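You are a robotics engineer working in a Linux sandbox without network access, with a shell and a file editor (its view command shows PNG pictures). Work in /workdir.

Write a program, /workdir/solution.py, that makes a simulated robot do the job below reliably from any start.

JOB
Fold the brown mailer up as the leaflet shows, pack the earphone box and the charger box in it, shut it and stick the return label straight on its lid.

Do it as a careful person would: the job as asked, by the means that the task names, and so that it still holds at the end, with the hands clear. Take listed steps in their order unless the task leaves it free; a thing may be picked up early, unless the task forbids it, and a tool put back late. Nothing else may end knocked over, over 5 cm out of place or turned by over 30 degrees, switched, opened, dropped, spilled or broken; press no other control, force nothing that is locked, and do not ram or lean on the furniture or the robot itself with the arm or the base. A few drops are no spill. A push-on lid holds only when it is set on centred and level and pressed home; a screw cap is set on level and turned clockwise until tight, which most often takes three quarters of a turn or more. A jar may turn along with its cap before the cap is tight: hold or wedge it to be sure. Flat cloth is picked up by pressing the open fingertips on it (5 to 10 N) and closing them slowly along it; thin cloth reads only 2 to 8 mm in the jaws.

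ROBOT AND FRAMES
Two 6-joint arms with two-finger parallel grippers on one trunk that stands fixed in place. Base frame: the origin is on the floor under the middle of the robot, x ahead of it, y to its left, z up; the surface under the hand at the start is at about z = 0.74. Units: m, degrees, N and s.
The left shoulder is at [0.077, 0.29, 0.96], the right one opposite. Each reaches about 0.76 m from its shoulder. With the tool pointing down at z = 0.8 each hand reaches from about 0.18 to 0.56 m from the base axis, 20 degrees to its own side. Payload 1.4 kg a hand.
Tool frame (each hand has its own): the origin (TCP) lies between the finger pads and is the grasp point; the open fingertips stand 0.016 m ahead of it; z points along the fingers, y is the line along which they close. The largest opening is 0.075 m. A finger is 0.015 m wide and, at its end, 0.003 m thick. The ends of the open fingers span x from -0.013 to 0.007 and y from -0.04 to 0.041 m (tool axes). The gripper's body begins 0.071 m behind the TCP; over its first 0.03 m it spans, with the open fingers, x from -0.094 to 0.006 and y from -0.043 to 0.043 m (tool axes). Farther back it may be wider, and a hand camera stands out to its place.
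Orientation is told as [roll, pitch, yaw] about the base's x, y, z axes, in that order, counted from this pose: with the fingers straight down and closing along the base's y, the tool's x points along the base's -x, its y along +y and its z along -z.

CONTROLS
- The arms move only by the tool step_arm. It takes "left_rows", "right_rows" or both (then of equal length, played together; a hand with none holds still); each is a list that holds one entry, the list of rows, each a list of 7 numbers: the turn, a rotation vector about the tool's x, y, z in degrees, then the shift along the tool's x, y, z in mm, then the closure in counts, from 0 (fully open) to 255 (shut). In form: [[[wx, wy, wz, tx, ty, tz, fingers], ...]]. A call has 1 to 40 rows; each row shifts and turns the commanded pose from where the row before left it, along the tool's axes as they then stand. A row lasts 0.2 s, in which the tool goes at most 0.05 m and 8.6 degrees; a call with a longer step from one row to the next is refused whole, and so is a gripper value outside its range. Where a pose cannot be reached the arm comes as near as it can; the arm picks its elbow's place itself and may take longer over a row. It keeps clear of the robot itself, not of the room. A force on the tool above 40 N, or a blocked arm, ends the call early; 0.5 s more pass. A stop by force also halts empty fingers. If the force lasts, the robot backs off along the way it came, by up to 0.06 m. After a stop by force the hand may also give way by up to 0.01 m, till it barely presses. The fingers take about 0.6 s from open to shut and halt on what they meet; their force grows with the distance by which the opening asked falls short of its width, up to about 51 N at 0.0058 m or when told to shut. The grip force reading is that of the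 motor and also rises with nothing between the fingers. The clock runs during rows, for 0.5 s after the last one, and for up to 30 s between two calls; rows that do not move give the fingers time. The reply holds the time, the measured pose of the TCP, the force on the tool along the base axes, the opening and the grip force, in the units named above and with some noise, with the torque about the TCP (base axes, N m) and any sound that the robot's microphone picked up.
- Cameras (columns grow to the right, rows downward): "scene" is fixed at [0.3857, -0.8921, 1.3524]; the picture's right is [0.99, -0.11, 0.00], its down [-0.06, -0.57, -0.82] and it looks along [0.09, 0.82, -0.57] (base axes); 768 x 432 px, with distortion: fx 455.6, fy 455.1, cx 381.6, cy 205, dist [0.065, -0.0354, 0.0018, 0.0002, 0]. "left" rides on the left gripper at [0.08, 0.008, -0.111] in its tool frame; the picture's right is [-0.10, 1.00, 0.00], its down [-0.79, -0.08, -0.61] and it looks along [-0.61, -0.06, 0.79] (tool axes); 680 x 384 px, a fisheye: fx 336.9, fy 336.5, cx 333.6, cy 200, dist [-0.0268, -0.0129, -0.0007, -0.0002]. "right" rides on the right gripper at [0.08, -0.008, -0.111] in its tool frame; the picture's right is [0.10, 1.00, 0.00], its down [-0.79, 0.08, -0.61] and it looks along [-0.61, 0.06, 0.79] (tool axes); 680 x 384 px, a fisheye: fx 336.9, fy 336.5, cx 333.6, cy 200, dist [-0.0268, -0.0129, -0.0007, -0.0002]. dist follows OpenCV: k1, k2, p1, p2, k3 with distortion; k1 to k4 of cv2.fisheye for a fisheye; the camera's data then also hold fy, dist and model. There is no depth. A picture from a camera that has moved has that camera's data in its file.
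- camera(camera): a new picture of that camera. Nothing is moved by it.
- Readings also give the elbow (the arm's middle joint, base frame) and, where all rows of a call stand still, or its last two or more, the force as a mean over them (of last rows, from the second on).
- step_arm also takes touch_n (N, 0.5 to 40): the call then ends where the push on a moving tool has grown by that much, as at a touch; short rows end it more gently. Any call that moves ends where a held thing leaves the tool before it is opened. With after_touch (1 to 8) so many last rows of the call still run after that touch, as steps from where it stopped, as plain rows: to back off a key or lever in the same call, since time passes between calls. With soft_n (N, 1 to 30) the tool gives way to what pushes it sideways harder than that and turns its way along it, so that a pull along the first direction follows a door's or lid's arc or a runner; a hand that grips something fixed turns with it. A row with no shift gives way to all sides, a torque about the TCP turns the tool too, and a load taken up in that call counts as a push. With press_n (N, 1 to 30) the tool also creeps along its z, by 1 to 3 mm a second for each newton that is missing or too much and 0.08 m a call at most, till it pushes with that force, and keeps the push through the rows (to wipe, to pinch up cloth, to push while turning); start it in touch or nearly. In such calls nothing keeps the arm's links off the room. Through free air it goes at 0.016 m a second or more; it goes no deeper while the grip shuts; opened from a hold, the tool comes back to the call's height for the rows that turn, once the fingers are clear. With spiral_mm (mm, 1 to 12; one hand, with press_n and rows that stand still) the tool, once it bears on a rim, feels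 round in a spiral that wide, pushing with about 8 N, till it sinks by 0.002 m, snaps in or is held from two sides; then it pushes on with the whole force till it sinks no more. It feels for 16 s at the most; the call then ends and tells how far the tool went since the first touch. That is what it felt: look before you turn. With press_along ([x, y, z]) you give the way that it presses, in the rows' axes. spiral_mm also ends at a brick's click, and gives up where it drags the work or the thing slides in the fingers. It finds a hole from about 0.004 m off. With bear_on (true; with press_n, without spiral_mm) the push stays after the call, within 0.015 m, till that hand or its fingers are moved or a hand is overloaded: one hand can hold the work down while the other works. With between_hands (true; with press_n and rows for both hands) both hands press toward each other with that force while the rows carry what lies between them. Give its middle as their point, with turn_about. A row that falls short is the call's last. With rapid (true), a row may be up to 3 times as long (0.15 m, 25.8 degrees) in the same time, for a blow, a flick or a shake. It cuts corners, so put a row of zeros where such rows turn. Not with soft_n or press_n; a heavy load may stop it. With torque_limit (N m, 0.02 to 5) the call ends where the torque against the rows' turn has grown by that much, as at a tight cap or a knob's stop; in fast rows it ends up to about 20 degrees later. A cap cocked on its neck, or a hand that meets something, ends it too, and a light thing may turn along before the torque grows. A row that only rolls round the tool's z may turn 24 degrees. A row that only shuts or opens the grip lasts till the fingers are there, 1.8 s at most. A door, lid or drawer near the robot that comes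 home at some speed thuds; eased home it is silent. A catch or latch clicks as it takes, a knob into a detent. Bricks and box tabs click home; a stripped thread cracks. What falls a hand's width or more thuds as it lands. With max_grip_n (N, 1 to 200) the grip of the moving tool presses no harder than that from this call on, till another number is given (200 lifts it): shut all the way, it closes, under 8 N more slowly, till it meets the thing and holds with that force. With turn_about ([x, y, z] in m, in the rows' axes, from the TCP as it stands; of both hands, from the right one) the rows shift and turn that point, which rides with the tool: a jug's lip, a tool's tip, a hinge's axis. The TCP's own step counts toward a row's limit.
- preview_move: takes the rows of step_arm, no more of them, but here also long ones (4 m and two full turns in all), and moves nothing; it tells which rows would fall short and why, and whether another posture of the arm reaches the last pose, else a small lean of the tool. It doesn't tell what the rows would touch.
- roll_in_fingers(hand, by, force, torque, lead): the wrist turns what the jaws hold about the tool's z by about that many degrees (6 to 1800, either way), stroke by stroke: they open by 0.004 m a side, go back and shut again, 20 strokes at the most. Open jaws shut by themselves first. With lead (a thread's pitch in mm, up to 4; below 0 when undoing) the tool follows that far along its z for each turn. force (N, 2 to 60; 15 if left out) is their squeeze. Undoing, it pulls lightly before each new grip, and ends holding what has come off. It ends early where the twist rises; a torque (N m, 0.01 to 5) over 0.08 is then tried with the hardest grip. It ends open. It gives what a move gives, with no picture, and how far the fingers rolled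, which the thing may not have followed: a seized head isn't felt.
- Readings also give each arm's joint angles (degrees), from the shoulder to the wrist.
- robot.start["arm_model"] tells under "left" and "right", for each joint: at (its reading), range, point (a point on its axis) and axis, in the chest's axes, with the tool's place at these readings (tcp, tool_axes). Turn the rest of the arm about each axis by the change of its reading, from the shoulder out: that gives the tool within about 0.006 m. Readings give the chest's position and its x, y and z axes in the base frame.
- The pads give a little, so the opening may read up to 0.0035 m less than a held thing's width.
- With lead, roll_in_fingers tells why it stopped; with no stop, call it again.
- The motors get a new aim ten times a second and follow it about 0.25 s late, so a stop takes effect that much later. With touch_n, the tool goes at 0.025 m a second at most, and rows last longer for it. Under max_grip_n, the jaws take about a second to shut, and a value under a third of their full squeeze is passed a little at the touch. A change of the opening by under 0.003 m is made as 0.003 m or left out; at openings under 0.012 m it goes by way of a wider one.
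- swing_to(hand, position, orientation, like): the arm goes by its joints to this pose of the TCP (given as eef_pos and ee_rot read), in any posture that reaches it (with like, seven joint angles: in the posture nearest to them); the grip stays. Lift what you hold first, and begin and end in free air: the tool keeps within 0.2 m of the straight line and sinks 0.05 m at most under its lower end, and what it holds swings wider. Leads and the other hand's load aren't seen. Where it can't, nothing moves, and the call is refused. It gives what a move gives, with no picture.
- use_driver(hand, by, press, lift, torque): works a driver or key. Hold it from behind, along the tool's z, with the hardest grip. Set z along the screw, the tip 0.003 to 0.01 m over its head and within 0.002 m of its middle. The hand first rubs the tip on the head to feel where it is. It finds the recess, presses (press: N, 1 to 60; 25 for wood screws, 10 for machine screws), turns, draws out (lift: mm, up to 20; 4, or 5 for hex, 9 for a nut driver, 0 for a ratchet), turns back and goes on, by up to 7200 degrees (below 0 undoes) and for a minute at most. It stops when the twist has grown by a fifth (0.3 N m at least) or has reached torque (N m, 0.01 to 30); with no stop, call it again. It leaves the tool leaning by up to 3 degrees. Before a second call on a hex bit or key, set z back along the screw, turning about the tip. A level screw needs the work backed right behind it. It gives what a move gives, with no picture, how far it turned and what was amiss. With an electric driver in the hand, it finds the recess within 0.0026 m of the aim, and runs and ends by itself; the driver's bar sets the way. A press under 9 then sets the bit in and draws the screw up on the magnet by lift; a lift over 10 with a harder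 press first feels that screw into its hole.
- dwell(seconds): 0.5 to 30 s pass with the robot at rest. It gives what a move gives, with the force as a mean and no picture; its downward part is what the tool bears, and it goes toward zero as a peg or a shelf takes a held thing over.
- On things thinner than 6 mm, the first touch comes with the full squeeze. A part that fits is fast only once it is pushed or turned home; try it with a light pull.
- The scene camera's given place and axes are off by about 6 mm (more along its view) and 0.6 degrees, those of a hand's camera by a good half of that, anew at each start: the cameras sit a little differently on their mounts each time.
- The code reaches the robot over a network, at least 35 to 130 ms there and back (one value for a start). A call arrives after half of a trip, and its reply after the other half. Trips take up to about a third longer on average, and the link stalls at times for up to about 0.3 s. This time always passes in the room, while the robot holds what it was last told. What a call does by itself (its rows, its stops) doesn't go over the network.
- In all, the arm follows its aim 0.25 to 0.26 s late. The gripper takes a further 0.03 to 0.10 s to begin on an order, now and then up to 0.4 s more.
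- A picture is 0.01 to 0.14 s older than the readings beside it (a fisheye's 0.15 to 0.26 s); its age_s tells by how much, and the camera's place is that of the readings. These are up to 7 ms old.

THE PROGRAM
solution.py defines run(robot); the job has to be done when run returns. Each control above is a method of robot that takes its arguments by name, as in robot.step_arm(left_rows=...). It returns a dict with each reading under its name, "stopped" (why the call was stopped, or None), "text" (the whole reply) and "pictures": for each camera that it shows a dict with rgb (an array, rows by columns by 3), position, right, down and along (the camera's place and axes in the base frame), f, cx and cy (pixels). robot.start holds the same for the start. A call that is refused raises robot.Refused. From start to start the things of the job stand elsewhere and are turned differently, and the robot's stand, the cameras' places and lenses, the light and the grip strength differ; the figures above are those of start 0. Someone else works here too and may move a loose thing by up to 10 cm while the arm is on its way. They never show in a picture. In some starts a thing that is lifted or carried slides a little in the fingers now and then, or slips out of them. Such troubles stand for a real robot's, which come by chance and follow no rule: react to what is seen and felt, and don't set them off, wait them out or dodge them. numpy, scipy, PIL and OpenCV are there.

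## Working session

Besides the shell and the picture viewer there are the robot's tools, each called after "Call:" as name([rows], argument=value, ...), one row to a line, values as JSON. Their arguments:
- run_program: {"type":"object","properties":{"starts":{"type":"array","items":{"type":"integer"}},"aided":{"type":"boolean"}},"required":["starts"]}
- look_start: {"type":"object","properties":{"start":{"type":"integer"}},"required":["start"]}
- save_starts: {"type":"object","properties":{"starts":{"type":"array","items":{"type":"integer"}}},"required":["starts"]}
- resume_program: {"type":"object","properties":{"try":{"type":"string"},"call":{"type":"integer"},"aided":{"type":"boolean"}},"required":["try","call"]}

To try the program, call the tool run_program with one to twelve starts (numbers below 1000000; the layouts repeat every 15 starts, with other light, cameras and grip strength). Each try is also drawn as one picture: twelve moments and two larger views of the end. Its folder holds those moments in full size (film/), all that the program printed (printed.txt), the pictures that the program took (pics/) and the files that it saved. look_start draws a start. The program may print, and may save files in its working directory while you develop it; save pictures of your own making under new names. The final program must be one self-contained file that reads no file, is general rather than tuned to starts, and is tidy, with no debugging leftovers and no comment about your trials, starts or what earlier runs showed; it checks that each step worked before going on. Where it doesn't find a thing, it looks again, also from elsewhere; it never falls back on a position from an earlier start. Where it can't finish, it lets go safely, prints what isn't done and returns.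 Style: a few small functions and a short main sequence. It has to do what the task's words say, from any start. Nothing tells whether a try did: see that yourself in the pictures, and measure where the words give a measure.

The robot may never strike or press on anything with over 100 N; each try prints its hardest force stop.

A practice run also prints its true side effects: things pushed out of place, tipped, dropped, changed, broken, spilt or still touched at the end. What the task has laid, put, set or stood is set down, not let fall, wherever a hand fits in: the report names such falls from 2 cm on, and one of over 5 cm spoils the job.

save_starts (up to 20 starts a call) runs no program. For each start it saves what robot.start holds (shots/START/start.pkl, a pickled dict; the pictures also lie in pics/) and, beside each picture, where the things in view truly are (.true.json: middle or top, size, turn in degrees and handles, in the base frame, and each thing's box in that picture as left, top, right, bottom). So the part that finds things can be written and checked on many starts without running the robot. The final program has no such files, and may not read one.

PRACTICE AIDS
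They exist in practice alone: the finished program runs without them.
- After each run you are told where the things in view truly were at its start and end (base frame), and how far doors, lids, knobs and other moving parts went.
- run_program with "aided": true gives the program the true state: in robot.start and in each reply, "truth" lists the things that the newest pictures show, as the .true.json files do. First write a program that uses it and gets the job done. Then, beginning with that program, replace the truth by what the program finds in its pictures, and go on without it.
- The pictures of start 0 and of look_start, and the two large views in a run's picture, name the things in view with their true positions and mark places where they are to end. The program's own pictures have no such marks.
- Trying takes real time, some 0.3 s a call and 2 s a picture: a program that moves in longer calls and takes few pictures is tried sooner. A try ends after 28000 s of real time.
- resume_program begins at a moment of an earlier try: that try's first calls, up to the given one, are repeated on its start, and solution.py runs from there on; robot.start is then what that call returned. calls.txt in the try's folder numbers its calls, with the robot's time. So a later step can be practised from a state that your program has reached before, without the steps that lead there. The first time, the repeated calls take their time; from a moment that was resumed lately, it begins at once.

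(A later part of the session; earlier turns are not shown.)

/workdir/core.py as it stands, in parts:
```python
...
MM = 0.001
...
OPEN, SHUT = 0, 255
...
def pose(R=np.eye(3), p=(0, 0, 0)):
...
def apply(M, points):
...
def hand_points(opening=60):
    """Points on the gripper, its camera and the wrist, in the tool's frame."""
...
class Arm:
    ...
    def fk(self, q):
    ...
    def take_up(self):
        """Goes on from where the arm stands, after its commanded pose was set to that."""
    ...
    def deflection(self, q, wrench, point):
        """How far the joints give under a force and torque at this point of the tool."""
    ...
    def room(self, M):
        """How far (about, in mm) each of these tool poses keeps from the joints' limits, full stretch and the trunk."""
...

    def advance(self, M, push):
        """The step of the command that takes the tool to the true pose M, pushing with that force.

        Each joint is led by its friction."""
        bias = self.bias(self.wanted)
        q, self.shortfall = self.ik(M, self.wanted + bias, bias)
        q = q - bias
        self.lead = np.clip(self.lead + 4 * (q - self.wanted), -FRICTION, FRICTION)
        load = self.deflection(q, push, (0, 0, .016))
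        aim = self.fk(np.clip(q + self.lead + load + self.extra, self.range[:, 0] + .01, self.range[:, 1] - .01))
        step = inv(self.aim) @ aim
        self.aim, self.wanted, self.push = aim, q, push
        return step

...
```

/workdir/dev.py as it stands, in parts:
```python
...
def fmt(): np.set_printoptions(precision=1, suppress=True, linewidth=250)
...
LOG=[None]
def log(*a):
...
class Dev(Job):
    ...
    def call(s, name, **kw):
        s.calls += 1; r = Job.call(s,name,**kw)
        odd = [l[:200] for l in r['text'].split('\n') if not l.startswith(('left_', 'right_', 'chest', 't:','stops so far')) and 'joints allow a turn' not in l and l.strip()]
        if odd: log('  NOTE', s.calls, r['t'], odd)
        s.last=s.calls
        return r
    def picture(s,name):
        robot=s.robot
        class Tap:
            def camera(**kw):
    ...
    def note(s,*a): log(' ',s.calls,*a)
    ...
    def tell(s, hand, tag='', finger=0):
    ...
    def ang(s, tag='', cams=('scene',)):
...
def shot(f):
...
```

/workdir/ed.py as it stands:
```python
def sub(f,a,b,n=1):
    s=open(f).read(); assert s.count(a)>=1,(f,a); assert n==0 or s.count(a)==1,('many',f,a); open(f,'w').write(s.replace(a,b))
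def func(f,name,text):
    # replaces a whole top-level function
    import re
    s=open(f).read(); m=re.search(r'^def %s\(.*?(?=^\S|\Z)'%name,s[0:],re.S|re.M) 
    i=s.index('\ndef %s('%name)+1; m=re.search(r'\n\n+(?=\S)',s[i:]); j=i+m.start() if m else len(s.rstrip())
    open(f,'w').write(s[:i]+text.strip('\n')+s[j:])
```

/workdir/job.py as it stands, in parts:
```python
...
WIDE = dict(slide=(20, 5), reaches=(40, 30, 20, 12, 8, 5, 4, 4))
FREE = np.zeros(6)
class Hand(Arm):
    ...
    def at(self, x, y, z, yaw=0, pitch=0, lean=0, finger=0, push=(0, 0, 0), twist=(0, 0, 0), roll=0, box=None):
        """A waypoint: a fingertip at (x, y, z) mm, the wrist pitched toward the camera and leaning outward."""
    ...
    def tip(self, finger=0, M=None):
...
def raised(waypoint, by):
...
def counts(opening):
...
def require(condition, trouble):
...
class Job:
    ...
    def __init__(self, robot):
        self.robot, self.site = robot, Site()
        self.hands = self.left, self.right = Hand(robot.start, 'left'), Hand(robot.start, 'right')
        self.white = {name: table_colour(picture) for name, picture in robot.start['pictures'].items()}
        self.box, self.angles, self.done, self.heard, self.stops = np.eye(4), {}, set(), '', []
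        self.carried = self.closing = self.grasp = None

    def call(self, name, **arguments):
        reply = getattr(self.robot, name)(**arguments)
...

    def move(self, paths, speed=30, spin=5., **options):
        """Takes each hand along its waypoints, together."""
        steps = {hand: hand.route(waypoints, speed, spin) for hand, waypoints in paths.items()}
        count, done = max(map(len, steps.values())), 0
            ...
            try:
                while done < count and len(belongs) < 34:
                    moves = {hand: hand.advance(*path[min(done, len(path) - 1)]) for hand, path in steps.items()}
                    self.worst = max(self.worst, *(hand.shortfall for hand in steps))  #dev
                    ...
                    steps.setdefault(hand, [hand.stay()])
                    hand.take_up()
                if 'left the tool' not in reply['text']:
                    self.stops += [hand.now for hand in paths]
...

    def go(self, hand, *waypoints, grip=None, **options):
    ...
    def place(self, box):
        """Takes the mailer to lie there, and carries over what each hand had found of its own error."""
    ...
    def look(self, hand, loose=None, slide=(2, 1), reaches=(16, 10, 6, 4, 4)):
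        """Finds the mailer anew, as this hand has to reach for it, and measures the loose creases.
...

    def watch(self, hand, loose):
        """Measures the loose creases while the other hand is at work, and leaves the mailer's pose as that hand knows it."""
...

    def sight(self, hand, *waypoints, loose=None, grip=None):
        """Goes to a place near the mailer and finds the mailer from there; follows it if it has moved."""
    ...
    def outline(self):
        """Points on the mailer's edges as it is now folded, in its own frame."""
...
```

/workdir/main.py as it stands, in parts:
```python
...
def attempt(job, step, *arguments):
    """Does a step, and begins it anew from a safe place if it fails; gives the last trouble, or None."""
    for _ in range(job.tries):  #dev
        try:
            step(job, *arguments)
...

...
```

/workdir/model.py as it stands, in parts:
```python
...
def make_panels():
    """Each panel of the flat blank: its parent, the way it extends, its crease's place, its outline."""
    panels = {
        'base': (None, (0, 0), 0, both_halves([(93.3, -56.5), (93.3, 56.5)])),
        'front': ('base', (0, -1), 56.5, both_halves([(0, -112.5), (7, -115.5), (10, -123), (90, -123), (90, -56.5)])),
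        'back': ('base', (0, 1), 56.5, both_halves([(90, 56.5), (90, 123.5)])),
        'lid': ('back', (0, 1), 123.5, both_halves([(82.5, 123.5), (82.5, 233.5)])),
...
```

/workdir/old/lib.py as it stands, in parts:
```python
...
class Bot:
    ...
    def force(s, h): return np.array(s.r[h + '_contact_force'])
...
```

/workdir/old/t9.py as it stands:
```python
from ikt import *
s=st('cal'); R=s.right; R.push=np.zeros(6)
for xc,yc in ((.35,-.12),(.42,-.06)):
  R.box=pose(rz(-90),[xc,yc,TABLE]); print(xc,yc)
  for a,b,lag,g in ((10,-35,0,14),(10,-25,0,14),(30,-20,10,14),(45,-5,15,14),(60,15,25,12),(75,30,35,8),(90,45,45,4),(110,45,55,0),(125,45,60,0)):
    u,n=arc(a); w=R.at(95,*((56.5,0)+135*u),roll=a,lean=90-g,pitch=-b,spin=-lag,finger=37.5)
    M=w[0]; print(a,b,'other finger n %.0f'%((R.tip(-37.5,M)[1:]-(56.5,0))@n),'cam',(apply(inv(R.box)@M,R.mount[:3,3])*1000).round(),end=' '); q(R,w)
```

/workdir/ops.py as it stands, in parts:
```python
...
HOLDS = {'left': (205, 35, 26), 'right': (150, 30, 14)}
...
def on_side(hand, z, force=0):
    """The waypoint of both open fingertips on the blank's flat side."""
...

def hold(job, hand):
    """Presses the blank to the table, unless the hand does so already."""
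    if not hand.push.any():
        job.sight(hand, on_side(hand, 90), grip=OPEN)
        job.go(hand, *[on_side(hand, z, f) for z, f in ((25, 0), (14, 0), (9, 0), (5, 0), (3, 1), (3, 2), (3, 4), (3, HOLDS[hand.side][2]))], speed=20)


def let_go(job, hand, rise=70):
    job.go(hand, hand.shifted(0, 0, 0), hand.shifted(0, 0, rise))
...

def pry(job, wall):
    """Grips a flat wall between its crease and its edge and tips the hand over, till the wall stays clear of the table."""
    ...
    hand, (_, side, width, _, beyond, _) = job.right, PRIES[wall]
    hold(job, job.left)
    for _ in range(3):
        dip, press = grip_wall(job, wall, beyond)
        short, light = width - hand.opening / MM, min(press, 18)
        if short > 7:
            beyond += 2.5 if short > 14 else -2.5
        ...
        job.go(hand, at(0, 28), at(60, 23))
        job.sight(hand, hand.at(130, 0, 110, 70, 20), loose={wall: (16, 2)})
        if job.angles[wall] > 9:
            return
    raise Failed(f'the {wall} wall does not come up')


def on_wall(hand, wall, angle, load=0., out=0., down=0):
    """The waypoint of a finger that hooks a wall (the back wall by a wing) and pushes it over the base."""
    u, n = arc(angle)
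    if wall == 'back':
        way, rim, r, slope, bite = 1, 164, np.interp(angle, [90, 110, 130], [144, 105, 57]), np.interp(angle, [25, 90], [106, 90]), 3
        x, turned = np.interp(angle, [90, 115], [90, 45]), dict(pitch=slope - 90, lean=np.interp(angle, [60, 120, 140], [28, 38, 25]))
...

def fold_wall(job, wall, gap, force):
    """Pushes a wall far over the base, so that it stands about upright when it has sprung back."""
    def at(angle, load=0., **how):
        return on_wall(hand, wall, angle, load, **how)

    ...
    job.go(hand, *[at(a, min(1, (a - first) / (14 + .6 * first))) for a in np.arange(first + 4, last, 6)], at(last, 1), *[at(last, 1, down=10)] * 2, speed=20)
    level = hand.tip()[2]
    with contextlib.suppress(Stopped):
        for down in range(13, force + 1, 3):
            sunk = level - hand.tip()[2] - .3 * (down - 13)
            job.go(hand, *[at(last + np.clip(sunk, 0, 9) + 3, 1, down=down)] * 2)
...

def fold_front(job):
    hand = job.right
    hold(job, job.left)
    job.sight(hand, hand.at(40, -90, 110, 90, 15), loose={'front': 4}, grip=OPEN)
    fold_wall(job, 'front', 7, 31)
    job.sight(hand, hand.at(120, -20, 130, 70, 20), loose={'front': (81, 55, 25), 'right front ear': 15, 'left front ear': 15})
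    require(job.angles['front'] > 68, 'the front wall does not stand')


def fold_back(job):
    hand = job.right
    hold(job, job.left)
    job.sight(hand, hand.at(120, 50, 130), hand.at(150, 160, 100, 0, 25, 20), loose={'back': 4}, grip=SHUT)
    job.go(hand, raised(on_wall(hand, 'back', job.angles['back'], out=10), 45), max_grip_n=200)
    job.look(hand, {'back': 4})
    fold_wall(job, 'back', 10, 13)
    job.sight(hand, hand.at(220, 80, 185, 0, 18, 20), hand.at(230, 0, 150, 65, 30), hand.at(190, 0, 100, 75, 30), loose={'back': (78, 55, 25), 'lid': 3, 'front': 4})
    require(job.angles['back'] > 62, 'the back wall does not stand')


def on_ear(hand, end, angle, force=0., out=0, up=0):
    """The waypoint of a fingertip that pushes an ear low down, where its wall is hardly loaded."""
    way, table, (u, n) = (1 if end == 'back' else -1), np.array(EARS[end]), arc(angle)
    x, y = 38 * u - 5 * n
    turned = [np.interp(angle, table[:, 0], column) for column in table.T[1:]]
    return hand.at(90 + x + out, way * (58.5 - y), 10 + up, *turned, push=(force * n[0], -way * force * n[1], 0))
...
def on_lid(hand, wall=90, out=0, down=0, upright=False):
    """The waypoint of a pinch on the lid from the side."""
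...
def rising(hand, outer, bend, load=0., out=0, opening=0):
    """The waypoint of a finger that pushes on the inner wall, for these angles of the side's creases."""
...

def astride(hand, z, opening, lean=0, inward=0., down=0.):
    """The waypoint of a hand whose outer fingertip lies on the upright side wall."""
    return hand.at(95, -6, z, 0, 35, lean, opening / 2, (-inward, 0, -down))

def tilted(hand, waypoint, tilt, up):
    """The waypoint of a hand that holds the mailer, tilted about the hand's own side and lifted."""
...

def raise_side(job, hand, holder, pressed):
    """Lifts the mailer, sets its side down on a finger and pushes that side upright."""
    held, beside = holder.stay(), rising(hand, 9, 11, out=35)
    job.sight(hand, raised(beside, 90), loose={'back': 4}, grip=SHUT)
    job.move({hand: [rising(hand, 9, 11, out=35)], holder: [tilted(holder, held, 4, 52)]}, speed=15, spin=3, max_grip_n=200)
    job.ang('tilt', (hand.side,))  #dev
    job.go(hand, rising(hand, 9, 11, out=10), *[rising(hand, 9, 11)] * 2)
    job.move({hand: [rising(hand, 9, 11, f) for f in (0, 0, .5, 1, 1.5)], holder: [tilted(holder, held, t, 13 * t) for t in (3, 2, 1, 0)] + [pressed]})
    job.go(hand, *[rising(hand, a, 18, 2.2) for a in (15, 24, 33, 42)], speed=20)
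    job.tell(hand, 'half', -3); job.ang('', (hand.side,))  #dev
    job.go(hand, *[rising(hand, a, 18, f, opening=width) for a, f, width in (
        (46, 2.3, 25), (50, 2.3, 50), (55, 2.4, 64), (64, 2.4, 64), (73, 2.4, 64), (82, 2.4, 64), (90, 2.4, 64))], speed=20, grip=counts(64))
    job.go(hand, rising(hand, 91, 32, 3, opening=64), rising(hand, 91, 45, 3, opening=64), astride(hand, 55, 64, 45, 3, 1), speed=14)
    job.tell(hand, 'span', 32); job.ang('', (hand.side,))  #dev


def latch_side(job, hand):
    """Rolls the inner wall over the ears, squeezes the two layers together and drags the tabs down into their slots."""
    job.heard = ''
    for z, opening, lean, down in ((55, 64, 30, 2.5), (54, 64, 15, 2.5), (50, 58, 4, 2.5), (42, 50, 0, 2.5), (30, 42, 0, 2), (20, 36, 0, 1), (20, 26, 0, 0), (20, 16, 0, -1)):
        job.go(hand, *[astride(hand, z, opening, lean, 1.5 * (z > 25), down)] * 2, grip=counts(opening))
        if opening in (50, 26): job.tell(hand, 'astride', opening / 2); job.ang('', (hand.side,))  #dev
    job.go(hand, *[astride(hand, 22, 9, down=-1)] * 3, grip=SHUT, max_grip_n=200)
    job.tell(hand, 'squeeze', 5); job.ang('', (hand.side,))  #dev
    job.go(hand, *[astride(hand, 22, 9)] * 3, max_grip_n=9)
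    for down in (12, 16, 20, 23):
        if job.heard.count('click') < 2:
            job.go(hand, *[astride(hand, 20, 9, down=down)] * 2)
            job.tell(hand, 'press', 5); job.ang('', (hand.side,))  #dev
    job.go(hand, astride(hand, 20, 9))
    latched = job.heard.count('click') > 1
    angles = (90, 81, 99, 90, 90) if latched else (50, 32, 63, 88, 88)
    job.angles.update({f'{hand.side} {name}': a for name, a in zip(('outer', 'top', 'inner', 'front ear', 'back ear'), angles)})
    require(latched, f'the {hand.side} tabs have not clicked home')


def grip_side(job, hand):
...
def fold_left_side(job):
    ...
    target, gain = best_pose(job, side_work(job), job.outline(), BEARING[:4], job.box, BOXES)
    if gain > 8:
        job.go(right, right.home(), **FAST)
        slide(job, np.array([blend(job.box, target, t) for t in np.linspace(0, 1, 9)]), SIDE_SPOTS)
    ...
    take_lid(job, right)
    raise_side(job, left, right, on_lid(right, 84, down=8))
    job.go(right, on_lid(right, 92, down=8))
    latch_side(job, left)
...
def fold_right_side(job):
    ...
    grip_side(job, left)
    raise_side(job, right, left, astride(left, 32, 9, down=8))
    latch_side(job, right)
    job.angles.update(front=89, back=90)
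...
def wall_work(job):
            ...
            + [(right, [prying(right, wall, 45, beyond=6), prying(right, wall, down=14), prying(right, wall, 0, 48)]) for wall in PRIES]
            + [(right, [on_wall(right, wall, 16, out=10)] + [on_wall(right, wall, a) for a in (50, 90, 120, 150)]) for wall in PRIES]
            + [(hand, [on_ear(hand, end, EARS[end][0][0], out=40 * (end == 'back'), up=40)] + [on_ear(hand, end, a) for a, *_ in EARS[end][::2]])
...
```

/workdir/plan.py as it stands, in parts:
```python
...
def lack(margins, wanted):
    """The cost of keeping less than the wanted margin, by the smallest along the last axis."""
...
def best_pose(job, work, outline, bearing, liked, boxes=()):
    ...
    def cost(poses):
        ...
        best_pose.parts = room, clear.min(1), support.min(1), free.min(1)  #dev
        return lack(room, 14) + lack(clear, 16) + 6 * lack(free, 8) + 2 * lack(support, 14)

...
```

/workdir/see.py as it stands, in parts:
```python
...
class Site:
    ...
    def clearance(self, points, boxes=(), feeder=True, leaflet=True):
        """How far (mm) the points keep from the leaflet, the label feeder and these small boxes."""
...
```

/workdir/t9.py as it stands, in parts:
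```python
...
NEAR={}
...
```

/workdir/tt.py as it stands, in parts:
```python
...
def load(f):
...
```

```bash
cd /workdir; cat mock.py | head -120; cat mocks.sh; cat see.py | sed -n '95,148p'
```

```text
# kinematic stand-in for smoke tests: the world is what the job believes
import os; os.environ['OMP_NUM_THREADS']=os.environ['OPENBLAS_NUM_THREADS']='1'
from t9 import *
import dev, inspect
class Mock:
    class Refused(Exception): pass
    def __init__(m,i):
        m.world=offline(i); m.start=dict(m.world.robot.start); m.t=0; m.op={'left':75,'right':75}; m.job=None; m.near={}
    def callers(m): return [f.name for f in traceback.extract_stack()]
    def reply(m,text=''):
        r={'t':m.t,'text':text,'stopped':None}
        for h in m.job.hands:
            M=h.fk(h.wanted); s=h.side
            r.update({s+'_eef_pos':M[:3,3],s+'_ee_rot':Rotation.from_matrix(M[:3,:3]@DOWN).as_euler('xyz',degrees=True),s+'_joint angles':np.insert(np.degrees(h.wanted),2,0),s+'_opening':m.op[s]*MM,s+'_contact_force':np.zeros(3),s+'_ft_torque':np.zeros(3)})
        return r
    def step_arm(m,**kw):
        c=m.callers()
        for s in m.op:
            if s+'_rows' in kw:
                rows=kw[s+'_rows'][0]; assert 0<len(rows)<=40; g=rows[-1][6]; assert isinstance(g,int) and 0<=g<=255
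                w={'pry':63,'grip_wall':63,'take_box':48,'pack':48,'park':48,'latch_side':9,'grip_side':9,'fold_left_side':9,'fold_right_side':9,'bring_round':9,'fold_wing':5.4,'hold_lid':2,'take_lid':2,'fold_flap':2,'fold_wings':2}
                m.op[s]=max(75*(1-g/255),([w[k] for k in c[::-1] if k in w]+[0])[0]*(g==255))
        m.t+=.5+.2*len(rows)
        return m.reply('heard: click, click' if 'latch_side' in c else '')
    def swing_to(m,**kw): return m.reply()
    def camera(m,camera):
        j=m.job; p=dict(m.start['pictures'][camera]); h=getattr(j,camera,None); C=h.now@h.given_mount if h else camera_pose(p)
        known='find the other things' in j.done; w=j if known else m.world; E=m.world.site.edges
        im=np.full(p['rgb'].shape,.6,np.float32)
        def poly(P,col):
            P=np.array(P); P=np.concatenate([np.linspace(a,b,12) for a,b in zip(P,np.roll(P,-1,0))])
            cv2.fillPoly(im,[np.rint(project(p,C,P)*8).clip(-1e5,1e5).astype(np.int32)],col,cv2.LINE_8,3)
        x0,y1,y0,x1=E['near'][0,3],E['left'][1,3],E['right'][1,3],E['leaflet'][0,3]
        poly([(x0,y0,TABLE),(x1,y0,TABLE),(x1,y1,TABLE),(x0,y1,TABLE)],(1,1,1)); poly([(x1,y0,TABLE),(x1+.1,y0,TABLE+.2),(x1+.1,y1,TABLE+.2),(x1,y1,TABLE)],(1.3,1.25,1.1))
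        A=dict(w.angles); f=[x for x in traceback.extract_stack() if x.name in('pry','fold_flap','shut_lid') and '(' in x.line.split('loose')[-1] and 'loose' in x.line and 'watcher' not in x.line]
        if f: A.update({'pry':{'front' if 'back' in j.angles else 'back':16},'fold_flap':{'flap':66},'shut_lid':{'lid':91}}[f[0].name])
        for n,M in fold(A).items():
            for z in (0,1.5,3): poly(apply(w.box@M,np.c_[PANELS[n][3],[z]*len(PANELS[n][3])]*MM),(.8,.62,.45))
        T=dict(w.site.things)
        if 'pack' in m.callers() and 'take_box' not in m.callers():
            n=[n for n in SLOTS if n not in j.done][0]; T[n]=j.left.now@inv(on_box(j.left,np.eye(4),PACKING,3)[0]) if j.carried else j.box@pose(p=(-SLOTS[n]*MM,0,.003))
        for n,col in zip(BOXES,((.15,.6,.6),(1,.45,.15))):
            for z in np.linspace(0,BOXES[n][2],8): poly(apply(T[n],rectangle(*BOXES[n][:2],z)*MM),col)
        F=T['label']
        for z in np.linspace(0,74,12)*(C[2,3]>.87 or 'label' in str(m.callers())): poly(apply(F,(rectangle(120,118,z)+(0,40,0))*MM),(.2,.2,.2))
        if 'stick_label' in m.callers() or 'smooth_label' in m.callers() or 'take_label' in m.callers() and j.left.grip+j.right.grip>=255 and SHUT in (j.left.grip,j.right.grip): F=label_spot(j.right)@pose(p=(0,0,-.005))
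        poly(apply(F,rectangle(60,85,75)*MM),(1.2,1.2,1.2))
        for y in range(-30,31,15): poly(apply(F,(rectangle(44,3,75)+(0,y,0))*MM),(.1,.1,.1))
        p['rgb']=(im*j.white[camera]).clip(0,255).astype(np.uint8)
        return {'pictures':{camera:p}}
def watch(m,j):
    # reports how near the hands come to each other and to the things
    adv=Arm.advance
    def advance(h,M,push):
        S=adv(h,M,push); o=j.left if h is j.right else j.right; c=[f for f in m.callers() if f not in('advance','move','go','sight','insist','<dictcomp>','callers','view','look')][-1]
        P=apply(M,hand_points(75*(1-h.grip/255)))
        checks={'hand':cKDTree(P).query(apply(o.goal,hand_points(75*(1-o.grip/255))))[0].min()/MM-35,'room':h.room(M)+3,'site':m.world.site.clearance(P[(P[:,2]<.95)]).min()-3 if (P[:,2]<.95).any() and 'label' not in c else 9}
        for k,v in checks.items():
            if v<0: m.near[c,h.side[0],k]=min(m.near.get((c,h.side[0],k),0),round(float(v)))
        return S
    Hand.advance=advance
if __name__=='__main__':
    os.makedirs('/tmp/mock',exist_ok=True)
    for i in map(int,sys.argv[1:]):
        os.chdir('/workdir'); LOG[0]=None; m=Mock(i); os.chdir('/tmp/mock'); open('log.txt','w'); t0=time.time()
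        j=m.job=Dev(m); j.aided=False; j.reply=m.start; Dev.dump=lambda s,tag: log('==',tag,s.reply['t']); import plan; plan.mount_shift=lambda *a: np.zeros(3)
        watch(m,j); steps(j,tries=1); os.rename('log.txt','log%d.txt'%i)
        print(i,'t %.0f calls %d real %.0f'%(m.t,j.calls,time.time()-t0),' '.join('%s/%s/%s%d'%(*k,v) for k,v in m.near.items()))
sed 's#/tmp/mock#/tmp/mock2#g' mock.py > mock2.py
timeout 570 python3 mock.py $1 > /tmp/m1.txt 2>&1 &
timeout 570 python3 mock2.py $2 > /tmp/m2.txt 2>&1; wait; cp /tmp/mock2/log[0-9]*.txt /tmp/mock/; rm /tmp/mock2/log*; cat /tmp/m1.txt /tmp/m2.txt | cut -c1-330

    grid, rgb = from_above(picture, height, (found[:2, 3] - .09, found[:2, 3] + .09), 1)
    return match(grid, likeness(name, rgb, 1), silhouette, heading(found) + np.arange(-10, 11), 12)


def find_edge(pictures, outward, span, turns):
    """The frame, with X outward, of the nearest long straight line where the bare table ends; None if there is none."""
    found = []
    for yaw in outward + np.array(turns):
        F = pose(rz(yaw), (.47, -.1, 0))
        votes = 0
        for picture in pictures:
            grid, rgb = from_above({**picture, 'pose': inv(F) @ picture['pose']}, 0, ((span[0] - .02, -.25), (span[1], .25)), 3)
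            rgb = cv2.blur(rgb, (3, 1))
            inner, outer = rgb[:-4], rgb[4:]
            bare = (np.abs(brownness(inner)) < .025) & (inner.mean(-1) > .55)
            darker = outer.mean(-1) < .75 * inner.mean(-1) if outward else False
            other = (brownness(outer) - brownness(inner) > .028) & (brownness(outer) < (.4 if outward == 90 else .09)) if outward in (0, 90) else False
            votes = votes + (bare & (darker | other))
        share = np.convolve(np.minimum(votes, 1).mean(1), np.ones(3) / 3, 'same')
        found += [(s, d, F @ pose(p=(d, 0, TABLE))) for s, d in zip(share, grid[2:-2, 0, 0])]
    top = max(s for s, *_ in found)
    first = min(d for s, d, _ in found if s >= .6 * top)
    find_edge.top = top  #dev
    return max((f for f in found if f[1] < first + .03), key=lambda f: f[0])[2] if top > .2 else None


def outside(place, points, low, high):
    """How far (mm) the points are outside a block that spans from low to high in this frame."""
    local = apply(inv(place), points) / MM
    beyond = np.maximum(low - local, local - high)
    return np.linalg.norm(np.maximum(beyond, 0), axis=-1) + np.minimum(beyond.max(-1), 0)


class Site:
    """The table's edges and the things that stand on it."""

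    def __init__(self):
        self.things, self.edges = {}, {}

    def support(self, points):
        """How far (mm) the points are from dropping off the table."""
        return np.min([-apply(inv(F), points)[..., 0] for name, F in self.edges.items() if name != 'leaflet'], 0) / MM

    def clearance(self, points, boxes=(), feeder=True, leaflet=True):
        """How far (mm) the points keep from the leaflet, the label feeder and these small boxes."""
        ahead, _, up = np.moveaxis(apply(inv(self.edges['leaflet']), points) / MM, -1, 0)
        gaps = [.45 * up - ahead] * leaflet
        if feeder:
            gaps += [outside(self.things['label'], points, *block) for block in (((-60, -19, -200), (60, 99, 75)), ((-38, -51, 12), (38, 0, 86)))]
        for name in boxes:
            width, length, height = BOXES[name]
            gaps.append(outside(self.things[name], points, (-width / 2, -length / 2, -200), (width / 2, length / 2, height)))
        return np.min(gaps, 0)
```

```bash
cd /workdir; cp core.py job.py ops.py plan.py main.py model.py old/ 2>/dev/null; python3 - <<'E'
from ed import *
sub('core.py','''    def advance(self, M, push):
        """The step of the command that takes the tool to the true pose M, pushing with that force.

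        Each joint is led by its friction."""''','''    def advance(self, M, push, give):
        """The step of the command that takes the tool to the true pose M, pushing with that force.

        Each joint is led by its friction, and the command lies no farther than give (m) beyond the pose."""''')
sub('core.py','''        load = self.deflection(q, push, (0, 0, .016))
''','''        load = self.deflection(q, push, (0, 0, .016))
        load *= give / max(give, np.linalg.norm((self.fk(q + load) - self.fk(q))[:3, 3]))
''')
sub('job.py','def move(self, paths, speed=30, spin=5., **options):','def move(self, paths, speed=30, spin=5., give=.096, **options):')
sub('job.py','hand.advance(*path[min(done, len(path) - 1)])','hand.advance(*path[min(done, len(path) - 1)], give)')
sub('job.py','''                    hand.take_up()
                if 'left the tool\'''','''                    hand.take_up()
                    hand.unsure = True
                if 'left the tool\'''')
sub('job.py','''        self.carried = self.closing = self.grasp = None
''','''        self.carried = self.closing = self.grasp = None
        self.again = False
''')
sub('job.py','''    def watch(self, hand, loose):''','''    def doubt(self, name, degrees, *others):
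        """How loose a crease is: by some degrees, or on a further attempt so that it may stand at other angles, too."""
        return {name: (self.angles.get(name, 0), *others) if self.again else degrees}

    def watch(self, hand, loose):''')
sub('mock.py','def advance(h,M,push):\n        S=adv(h,M,push)','def advance(h,M,push,give):\n        S=adv(h,M,push,give)')
sub('model.py',"'base': (None, (0, 0), 0,","'base': (None, (0, -1), -56.5,")
sub('model.py',"'back': ('base', (0, 1)","'back': (None, (0, 1)")
sub('model.py','''its crease's place, its outline."""''','''its crease's place, its outline.

    The base and the back wall each turn against the table, as the blank may tip over onto its lid."""''')
func('ops.py','hold','''def hold(job, hand):
    """Presses the blank to the table, unless the hand does so already."""
    if not hand.push.any():
        may_tip = job.again and job.angles.get('back', 0) < 50
        job.sight(hand, on_side(hand, 90), loose={'base': (0, 18), 'back': (0, 18)} if may_tip else None, grip=OPEN)
        job.go(hand, *[on_side(hand, z, f) for z, f in ((25, 0), (14, 0), (9, 0), (5, 0), (3, 1), (3, 2), (3, 4), (3, HOLDS[hand.side][2]))], speed=20, give=.135)
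        job.angles['back'] = job.angles.get('back', 0) + job.angles.pop('base', 0)
''')
sub('ops.py','''def pry(job, wall):''','''def is_up(job, wall):
    job.sight(job.right, job.right.at(130, 0, 110, 70, 20), loose={wall: (16, 2)})
    return job.angles[wall] > 9


def pry(job, wall):''')
sub('ops.py','''    hold(job, job.left)
    for _ in range(3):
        dip, press''','''    hold(job, job.left)
    if job.again and is_up(job, wall):
        return
    for _ in range(3):
        dip, press''')
sub('ops.py','''        job.sight(hand, hand.at(130, 0, 110, 70, 20), loose={wall: (16, 2)})
        if job.angles[wall] > 9:
            return
''','''        if is_up(job, wall):
            return
''')
sub('ops.py','''def on_wall(hand, wall, angle, load=0., out=0., down=0):
    """The waypoint of a finger that hooks a wall (the back wall by a wing) and pushes it over the base."""''','''def on_wall(hand, wall, angle, load=0., out=0., down=0, pitch=16):
    """The waypoint of a finger that hooks a wall (the back wall by a wing, first with this pitch) and pushes it over the base."""''')
sub('ops.py',"np.interp(angle, [25, 90], [106, 90]), 3","90 + np.interp(angle, [25, 90], [pitch, 0]), 2 + pitch / 13")
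sub('ops.py','''def fold_wall(job, wall, gap, force):''','''def fold_wall(job, wall, gap, force, pitch=0):''')
sub('ops.py','return on_wall(hand, wall, angle, load, **how)','return on_wall(hand, wall, angle, load, pitch=pitch, **how)')
sub('ops.py','''    level = hand.tip()[2]
''','''    level = hand.tip()[2]
    job.note('level %.0f' % level)  #dev
    require(level > 13, f'the {wall} wall has slipped off the finger')
''')
func('ops.py','fold_front','''def fold_front(job):
    hand = job.right
    pry(job, 'front') if job.again else hold(job, job.left)
    job.sight(hand, hand.at(40, -90, 110, 90, 15), loose=job.doubt('front', 4, 45, 80), grip=OPEN)
    if job.angles['front'] < 76:
        fold_wall(job, 'front', 7, 31)
    job.sight(hand, hand.at(120, -20, 130, 70, 20), loose={'front': (81, 55, 25), 'right front ear': 15, 'left front ear': 15})
    require(job.angles['front'] > 68, 'the front wall does not stand')
''')
func('ops.py','fold_back','''def fold_back(job):
    def hook(pitch):
        return on_wall(hand, 'back', job.angles['back'], out=10, pitch=pitch)

    hand = job.right
    pry(job, 'back') if job.again else hold(job, job.left)
    job.sight(hand, hand.at(120, 50, 130), hand.at(150, 160, 100, 0, 25, 20), loose=job.doubt('back', 4, 45, 75), grip=SHUT)
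    pitch = next((pitch for pitch in (16, 21, 26, 31) if hand.room(raised(hook(pitch), 45)[0]) > 10), 36)
    job.note('hook pitch', pitch)  #dev
    if job.angles['back'] < 68:
        job.go(hand, raised(hook(pitch), 45), max_grip_n=200)
        job.look(hand, {'back': 4})
        fold_wall(job, 'back', 10, 13, pitch)
    job.sight(hand, hand.at(220, 80, 185, 0, 18, 20), hand.at(230, 0, 150, 65, 30), hand.at(190, 0, 100, 75, 30), loose={'back': (78, 55, 25), 'lid': 3, 'front': 4})
    require(job.angles['back'] > 62, 'the back wall does not stand')
''')
sub('ops.py',"[on_wall(right, wall, 16, out=10)]","[on_wall(right, wall, 16, out=25 if wall == 'back' else 10, pitch=28)]")
sub('ops.py','''def astride(hand, z, opening, lean=0, inward=0., down=0.):''','''def astride(hand, z, opening, lean=0, inward=0., down=0., out=0):''')
sub('ops.py','hand.at(95, -6, z, 0, 35, lean, opening / 2,','hand.at(95 + out, -6, z, 0, 35, lean, opening / 2,')
func('ops.py','raise_side','''def raise_side(job, hand, holder, pressed):
    """Lifts the mailer clear of the feeder, sets its side down on a finger and pushes that side upright."""
    job.sight(hand, raised(rising(hand, 9, 11, out=35), 90), loose={'back': 4}, grip=SHUT)
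    gap = job.site.clearance(apply(rising(hand, 9, 11, out=35)[0], hand_points(0)), leaflet=False).min()
    aside = pose(p=job.box[:3, 0] * hand.sign * np.clip(18 - gap, 0, 25) * MM)
    job.note('feeder gap %.0f' % gap)  #dev
    held, pressed = (aside @ holder.goal, FREE), (aside @ pressed[0], pressed[1])
    job.place(aside @ job.box)
    job.move({hand: [rising(hand, 9, 11, out=35)], holder: [tilted(holder, held, 4, 52)]}, speed=15, spin=3, max_grip_n=200)
    job.ang('tilt', (hand.side,))  #dev
    job.go(hand, rising(hand, 9, 11, out=10), *[rising(hand, 9, 11)] * 2)
    job.move({hand: [rising(hand, 9, 11, f) for f in (0, 0, .5, 1, 1.5)], holder: [tilted(holder, held, t, 13 * t) for t in (3, 2, 1, 0)] + [pressed]})
    job.go(hand, *[rising(hand, a, 18, 2.2) for a in (15, 24, 33, 42)], speed=20)
    job.tell(hand, 'half', -3); job.ang('', (hand.side,))  #dev
    job.go(hand, *[rising(hand, a, 18, f, opening=width) for a, f, width in (
        (46, 2.3, 25), (50, 2.3, 50), (55, 2.4, 64), (64, 2.4, 64), (73, 2.4, 64), (82, 2.4, 64), (90, 2.4, 64))], speed=20, grip=counts(64))
    job.go(hand, rising(hand, 91, 32, 3, opening=64), rising(hand, 91, 45, 3, opening=64), astride(hand, 55, 64, 45, 3, 1), speed=14)
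    job.tell(hand, 'span', 32); job.ang('', (hand.side,))  #dev


def raise_rolled_side(job, hand, holder, pressed):
    """Pushes a side upright whose inner wall has been rolled over before."""
    job.go(holder, pressed)
    job.sight(hand, astride(hand, 130, 75, 45, out=70), loose={hand.side + ' outer': (50, 88)}, grip=OPEN)
    job.go(hand, *[astride(hand, z, 75, 60, inward, out=out) for z, out, inward in ((80, 65, 0), (38, 60, 0), (38, 25, 1), (45, 3, 3))], speed=15, max_grip_n=200)
    job.go(hand, astride(hand, 55, 64, 45, 3, 1), grip=counts(64))
''')
func('ops.py','latch_side','''def latch_side(job, hand):
    """Rolls the inner wall over the ears, squeezes the two layers together and drags the tabs down into their slots."""
    names = [f'{hand.side} {name}' for name in ('outer', 'top', 'inner', 'front ear', 'back ear')]
    job.heard = ''
    job.angles.update(zip(names, (50, 50, 80, 88, 88)))
    for z, opening, lean, down in ((55, 64, 30, 2.5), (54, 64, 15, 2.5), (50, 58, 4, 2.5), (42, 50, 0, 2.5), (30, 42, 0, 2), (20, 36, 0, 1), (20, 26, 0, 0), (20, 16, 0, -1)):
        job.go(hand, *[astride(hand, z, opening, lean, 1.5 * (z > 25), down)] * 2, grip=counts(opening))
        if opening in (50, 26): job.tell(hand, 'astride', opening / 2); job.ang('', (hand.side,))  #dev
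    job.go(hand, *[astride(hand, 22, 9, down=-1)] * 3, grip=SHUT, max_grip_n=200)
    job.tell(hand, 'squeeze', 5); job.ang('', (hand.side,))  #dev
    job.go(hand, *[astride(hand, 22, 9)] * 3, max_grip_n=9)
    for down in (11.5, 15, 18.5, 22, 24):
        if job.heard.count('click') < 2:
            with contextlib.suppress(Stopped):
                job.go(hand, astride(hand, 20, 9, down=down), give=.17)
            job.tell(hand, 'press', 5); job.ang('', (hand.side,))  #dev
    job.go(hand, astride(hand, 20, 9))
    require(job.heard.count('click') > 1, f'the {hand.side} tabs have not clicked home')
    job.angles.update(zip(names, (90, 81, 99, 90, 90)))
''')
sub('ops.py','''    raise_side(job, left, right, on_lid(right, 84, down=8))
''','''    (raise_rolled_side if 'left inner' in job.angles else raise_side)(job, left, right, on_lid(right, 84, down=8))
''')
sub('ops.py','''    raise_side(job, right, left, astride(left, 32, 9, down=8))
''','''    (raise_rolled_side if 'right inner' in job.angles else raise_side)(job, right, left, astride(left, 32, 9, down=8))
''')
sub('ops.py',"    if gain > 8:\n","    if gain > 8 and 'left inner' not in job.angles:\n")
sub('plan.py','return lack(room, 14) + lack(clear, 16) +','return lack(room, 14) + lack(clear, 20) +')
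sub('main.py','''    for _ in range(job.tries):  #dev
        try:''','''    for job.again in (False, True, True)[:job.tries]:  #dev
        try:''')
E
grep -n "job.angles else\|if job.angles" plan.py; python3 - <<'E'
from dev import *
fmt()
s=pickle.load(open('runs/080_start232/state_0184.pkl','rb')); h=s.right
for p in (16,21,26,31,36): print(p,h.room(raised(on_wall(h,'back',16,out=10,pitch=p),45)[0]),h.room(on_wall(h,'back',16,out=10,pitch=p)[0]),[h.room(on_wall(h,'back',a,pitch=p)[0]).round() for a in (25,40,60,90)])
# tipped look
s=pickle.load(open('runs/080_start232/state_0220.pkl','rb')); p=shot('runs/080_start232/shot_0217.pkl'); LOG[0]=1
s.view=lambda h:p; s.pic=p; s.truth=p['truth']; s.angles['back']=13; s.again=True
os.chdir('/tmp'); s.look(s.left,{'base':(0,18),'back':(0,18)},**WIDE)
E
```

```text
228:    mailer, points = job.box if job.angles else mailer, spread(tools, points).reshape(len(tools), -1, 3)
369:        cost += packing if job.angles else np.minimum(packing, 400)
16 -21.823084958744964 -16.040810940392667 [np.float64(-0.0), np.float64(-0.0), np.float64(11.0), np.float64(19.0)]
21 -0.11383618569060783 5.72372968617485 [np.float64(21.0), np.float64(16.0), np.float64(20.0), np.float64(19.0)]
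26 21.761252331814863 27.491724090520254 [np.float64(43.0), np.float64(32.0), np.float64(29.0), np.float64(19.0)]
31 43.5911576334061 49.030225073410705 [np.float64(65.0), np.float64(49.0), np.float64(39.0), np.float64(19.0)]
36 65.13900795777305 70.07955483015449 [np.float64(86.0), np.float64(66.0), np.float64(48.0), np.float64(19.0)]
look 220 l  206 0.74 d [ 0.4 -2.1 -0. ] box [ 368. -199.] -89 true [ 380. -199.] -89.0 base 13(?) back -1(14)
```

```bash
cd /workdir; python3 - <<'E'
from ed import *
sub('job.py','''    def doubt(self, name, degrees, *others):
        """How loose a crease is: by some degrees, or on a further attempt so that it may stand at other angles, too."""
        return {name: (self.angles.get(name, 0), *others) if self.again else degrees}

''','')
sub('ops.py',"loose={wall: (16, 2)})","loose={wall: (16, 2, 45, 80) if job.again else (16, 2)})")
sub('ops.py',"loose=job.doubt('front', 4, 45, 80)","loose={'front': 4}")
sub('ops.py',"loose=job.doubt('back', 4, 45, 75)","loose={'back': 4}")
sub('dev.py','''        s.last=s.calls
        return r''','''        s.last=s.calls
        with open('trace.txt','a') as f:
            for h in s.hands:
                if h.side+'_rows' in kw or kw.get('hand')==h.side: print(s.calls,r['t'],name[:4],sys._getframe(2).f_code.co_name if sys._getframe(2).f_code.co_name!='go' else sys._getframe(3).f_code.co_name,h.side[0],'tip',h.tip(),'goal',h.tip(0,h.goal),'F',h.flip@h.box[:3,:3].T@h.force,'op %.1f'%(h.opening*1000),'q',np.degrees(h.q).round(),file=f)
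        return r''')
E
sh mocks.sh "7 13" "3 5"; grep -h "best pose\|hook\|feeder gap" /tmp/mock/log{7,13,3,5}.txt
```

```text
gave up: crease the back wall the back wall does not come up
7 t 225 calls 189 real 22 
gave up: crease the back wall the back wall does not come up
13 t 208 calls 176 real 19 
gave up: crease the back wall the back wall does not come up
3 t 228 calls 192 real 21 
gave up: crease the back wall the back wall does not come up
5 t 245 calls 201 real 23 slide/l/room-10
  72 best pose [ 380. -220.] -90 cost 12 now 216 room 2 @37 clear 24 support 13 free 115
  72 best pose [ 400. -180.] -100 cost 2 now 153 room 12 @2 clear 73 support 17 free 90
  72 best pose [400. -60.] -100 cost 0 now 218 room 16 @10 clear 31 support 17 free 111
  72 best pose [ 360. -200.] -90 cost 17 now 295 room 5 @33 clear 38 support 5 free 6
  72 best pose [ 390. -100.] -90 cost 3 now 276 room 18 @2 clear 17 support 35 free 23
  72 best pose [ 420. -100.] -100 cost 11 now 230 room 5 @18 clear 13 support 49 free 150
  72 best pose [ 370. -260.] -95 cost 16 now 369 room 0 @2 clear 11 support 52 free 38
  72 best pose [ 400. -160.] -100 cost 1 now 279 room 13 @14 clear 25 support 83 free 12
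  72 best pose [380. -40.] -100 cost 0 now 366 room 23 @10 clear 27 support 63 free 38
  72 best pose [ 420. -220.] -95 cost 33 now 461 room -15 @11 clear 14 support 3 free 138
  72 best pose [ 450. -180.] -105 cost 0 now 426 room 21 @2 clear 37 support 18 free 68
  72 best pose [430. -80.] -100 cost 21 now 398 room -3 @15 clear 20 support 5 free 129
```

```bash
cd /workdir; sed -i "s/x.name in('pry','fold_flap','shut_lid')/x.name in('is_up','fold_flap','shut_lid')/; s/A.update({'pry':{'front' if 'back' in j.angles else 'back':16}/A.update({'is_up':{'front' if j.angles.get('back',0)>9 else 'back':16}/" mock.py; sh mocks.sh "7 13" "3 5"; grep -h "best pose\|hook\|feeder gap" /tmp/mock/log{7,13,3,5}.txt
```

```text
7 t 588 calls 479 real 55 fold_wall/r/room-11 fold_ears/r/room-40 lead_flap/r/room-1
13 t 580 calls 479 real 51 fold_wing/l/room-7 lead_flap/r/room-13 take_label/r/hand-15 find_again/r/hand-14
3 t 583 calls 482 real 55 fold_wall/r/room-2 fold_ears/r/room-12
5 t 606 calls 491 real 52 slide/l/room-10 pry/r/room-7 fold_wall/r/room-28 fold_ears/r/room-34 fold_wing/l/room-17 lead_flap/r/room-28 stick_label/l/room-5
  72 best pose [ 380. -220.] -90 cost 12 now 216 room 2 @37 clear 24 support 13 free 115
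  72 best pose [ 400. -180.] -100 cost 2 now 153 room 12 @2 clear 73 support 17 free 90
  72 best pose [400. -60.] -100 cost 0 now 218 room 16 @10 clear 31 support 17 free 111
  180 hook pitch 26
  221 best pose [ 400. -180.] -100 cost 2 now 50 room 12 @2 clear 24 support 17 free 70
  247 feeder gap 74
  272 feeder gap 531
  295 best pose [400. -60.] -100 cost 0 now 69 room 16 @10 clear 31 support 17 free 75
  72 best pose [ 360. -200.] -90 cost 17 now 295 room 5 @33 clear 38 support 5 free 6
  72 best pose [ 390. -100.] -90 cost 3 now 276 room 18 @2 clear 17 support 35 free 23
  72 best pose [ 420. -100.] -100 cost 11 now 230 room 5 @18 clear 13 support 49 free 150
  167 hook pitch 21
  208 best pose [ 390. -100.] -90 cost 3 now 38 room 18 @2 clear 17 support 35 free 22
  234 feeder gap 12
  259 feeder gap 501
  282 best pose [ 420. -100.] -100 cost 11 now 62 room 5 @18 clear 13 support 49 free 115
  72 best pose [ 370. -260.] -95 cost 16 now 369 room 0 @2 clear 11 support 52 free 38
  72 best pose [ 400. -160.] -100 cost 1 now 279 room 13 @14 clear 25 support 83 free 12
  72 best pose [380. -40.] -100 cost 0 now 366 room 23 @10 clear 27 support 63 free 38
  183 hook pitch 21
  224 best pose [ 400. -160.] -100 cost 1 now 43 room 13 @14 clear 22 support 83 free 12
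  250 feeder gap 24
  275 feeder gap 451
  298 best pose [380. -40.] -100 cost 0 now 56 room 23 @10 clear 27 support 63 free 29
  72 best pose [ 420. -220.] -95 cost 33 now 461 room -15 @11 clear 14 support 3 free 138
  72 best pose [ 450. -180.] -105 cost 0 now 426 room 21 @2 clear 37 support 18 free 68
  72 best pose [430. -80.] -100 cost 21 now 398 room -3 @15 clear 20 support 5 free 129
  192 hook pitch 31
  233 best pose [ 450. -180.] -105 cost 0 now 55 room 21 @2 clear 22 support 18 free 39
  259 feeder gap 34
  284 feeder gap 533
  307 best pose [430. -80.] -100 cost 21 now 76 room -3 @15 clear 20 support 5 free 80
```

```bash
cd /workdir; python3 - <<'E'
from ed import *
sub('mock.py',"            if v<0: m.near[c,h.side[0],k]=min(m.near.get((c,h.side[0],k),0),round(float(v)))","            if v<0: m.near[c,h.side[0],k]=min(m.near.get((c,h.side[0],k),0),round(float(v)))\n            if v<-4: log('  NEAR',c,h.side[0],k,'%.0f'%v,h.tip(0,M).round(),np.degrees(h.parts[0]).round(),np.round(h.parts[1:]))")
E
sh mocks.sh "7 13" "5" >/dev/null; for i in 7 13 5; do echo L$i; grep NEAR /tmp/mock/log$i.txt | awk '{k=$2 $3 $4; if (k!=p || NR%3==0) print; p=k}' | cut -c1-140; done
```

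```text
L7
  NEAR fold_wall r room -11 [ 90.  97. 203.] [-13.  53.  38.  93.  59. -14.] [-14.   6. 214.]
  NEAR fold_ears r room -5 [173.  60. 106.] [-27.  61.  49.  90.  51. -46.] [ -8.  20. 179.]
  NEAR fold_ears r room -11 [171.  66. 107.] [-27.  65.  43.  93.  50. -40.] [-14.  12. 185.]
  NEAR fold_ears r room -40 [166.  87. 110.] [-28.  82.  14. 107.  46. -22.] [-43.  -6. 200.]
L13
  NEAR fold_wing l room -7 [123. 108. 181.] [ 16.  74.  14.  77.  21. -74.] [ 17. -10. 332.]
  NEAR lead_flap r room -13 [  8.  45. 222.] [ 21.  50.  32.  94.  69. -57.] [-16.   1. 242.]
  NEAR take_label r hand -6 [-254.  -66.  200.] [ 68.  45.  69.  24. 129. -55.] [93. 54. 57.]
  NEAR take_label r hand -10 [-272.  -31.  157.] [ 64.  54.  63.  19. 127. -58.] [98. 43. 94.]
  NEAR take_label r hand -14 [-268.  -39.  175.] [ 65.  51.  64.  21. 128. -57.] [97. 44. 86.]
  NEAR find_again r hand -14 [-268.  -39.  175.] [ 65.  51.  64.  21. 128. -57.] [97. 44. 86.]
L5
  NEAR slide l room -5 [ 51. 183.  85.] [40. 81. 13. 41. 90. -0.] [ 19.  -8. 270.]
  NEAR pry r room -7 [ 45. -79.  27.] [ 11.  64.  70.  91.  79. -79.] [-10.  55. 138.]
  NEAR fold_wall r room -18 [ 90.  97. 183.] [-14.  65.  20.  97.  58.  -9.] [-21.  -5. 238.]
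  NEAR fold_ears r room -10 [173.  60. 106.] [-27.  67.  37.  93.  50. -40.] [-13.   5. 197.]
  NEAR fold_ears r room -33 [167.  80. 109.] [-28.  81.  14. 104.  46. -23.] [-36. -14. 213.]
  NEAR fold_ears r room -17 [156.  87.  50.] [-27.  88.  14.  96.  44. -15.] [-20.  -8. 218.]
  NEAR fold_wing l room -17 [123. 108. 181.] [ 14.  74.  13.  83.  20. -80.] [  7. -20. 341.]
  NEAR fold_wing l room -7 [123. 108. 138.] [ 14.  79.  13.  78.  20. -80.] [ 16. -10. 341.]
  NEAR lead_flap r room -14 [ 19.  47. 231.] [ 22.  52.  26.  94.  71. -55.] [-17.  -2. 248.]
  NEAR lead_flap r room -9 [  8.  45. 197.] [ 23.  55.  28.  92.  69. -55.] [-12.  -1. 252.]
  NEAR stick_label l room -4 [-26. -28.  74.] [ 41.  39. 100.  14.  78. 120.] [ -7. 136. 157.]
  NEAR stick_label l room -5 [-26. -28.  72.] [ 39.  42.  92.  26.  73. 120.] [ -8. 110. 167.]
  NEAR stick_label l room -5 [-26. -28.  71.] [ 38.  49.  78.  42.  68. 120.] [ -8.  75. 178.]
  NEAR stick_label l room -4 [-26. -32.  72.] [ 37.  54.  70.  52.  65. 120.] [ -7.  56. 181.]
  NEAR stick_label l room -5 [-26. -36.  74.] [ 37.  52.  72.  51.  65. 120.] [ -8.  60. 176.]
  NEAR stick_label l room -5 [-26. -37.  87.] [ 37.  51.  71.  53.  65. 120.] [ -8.  58. 176.]
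```

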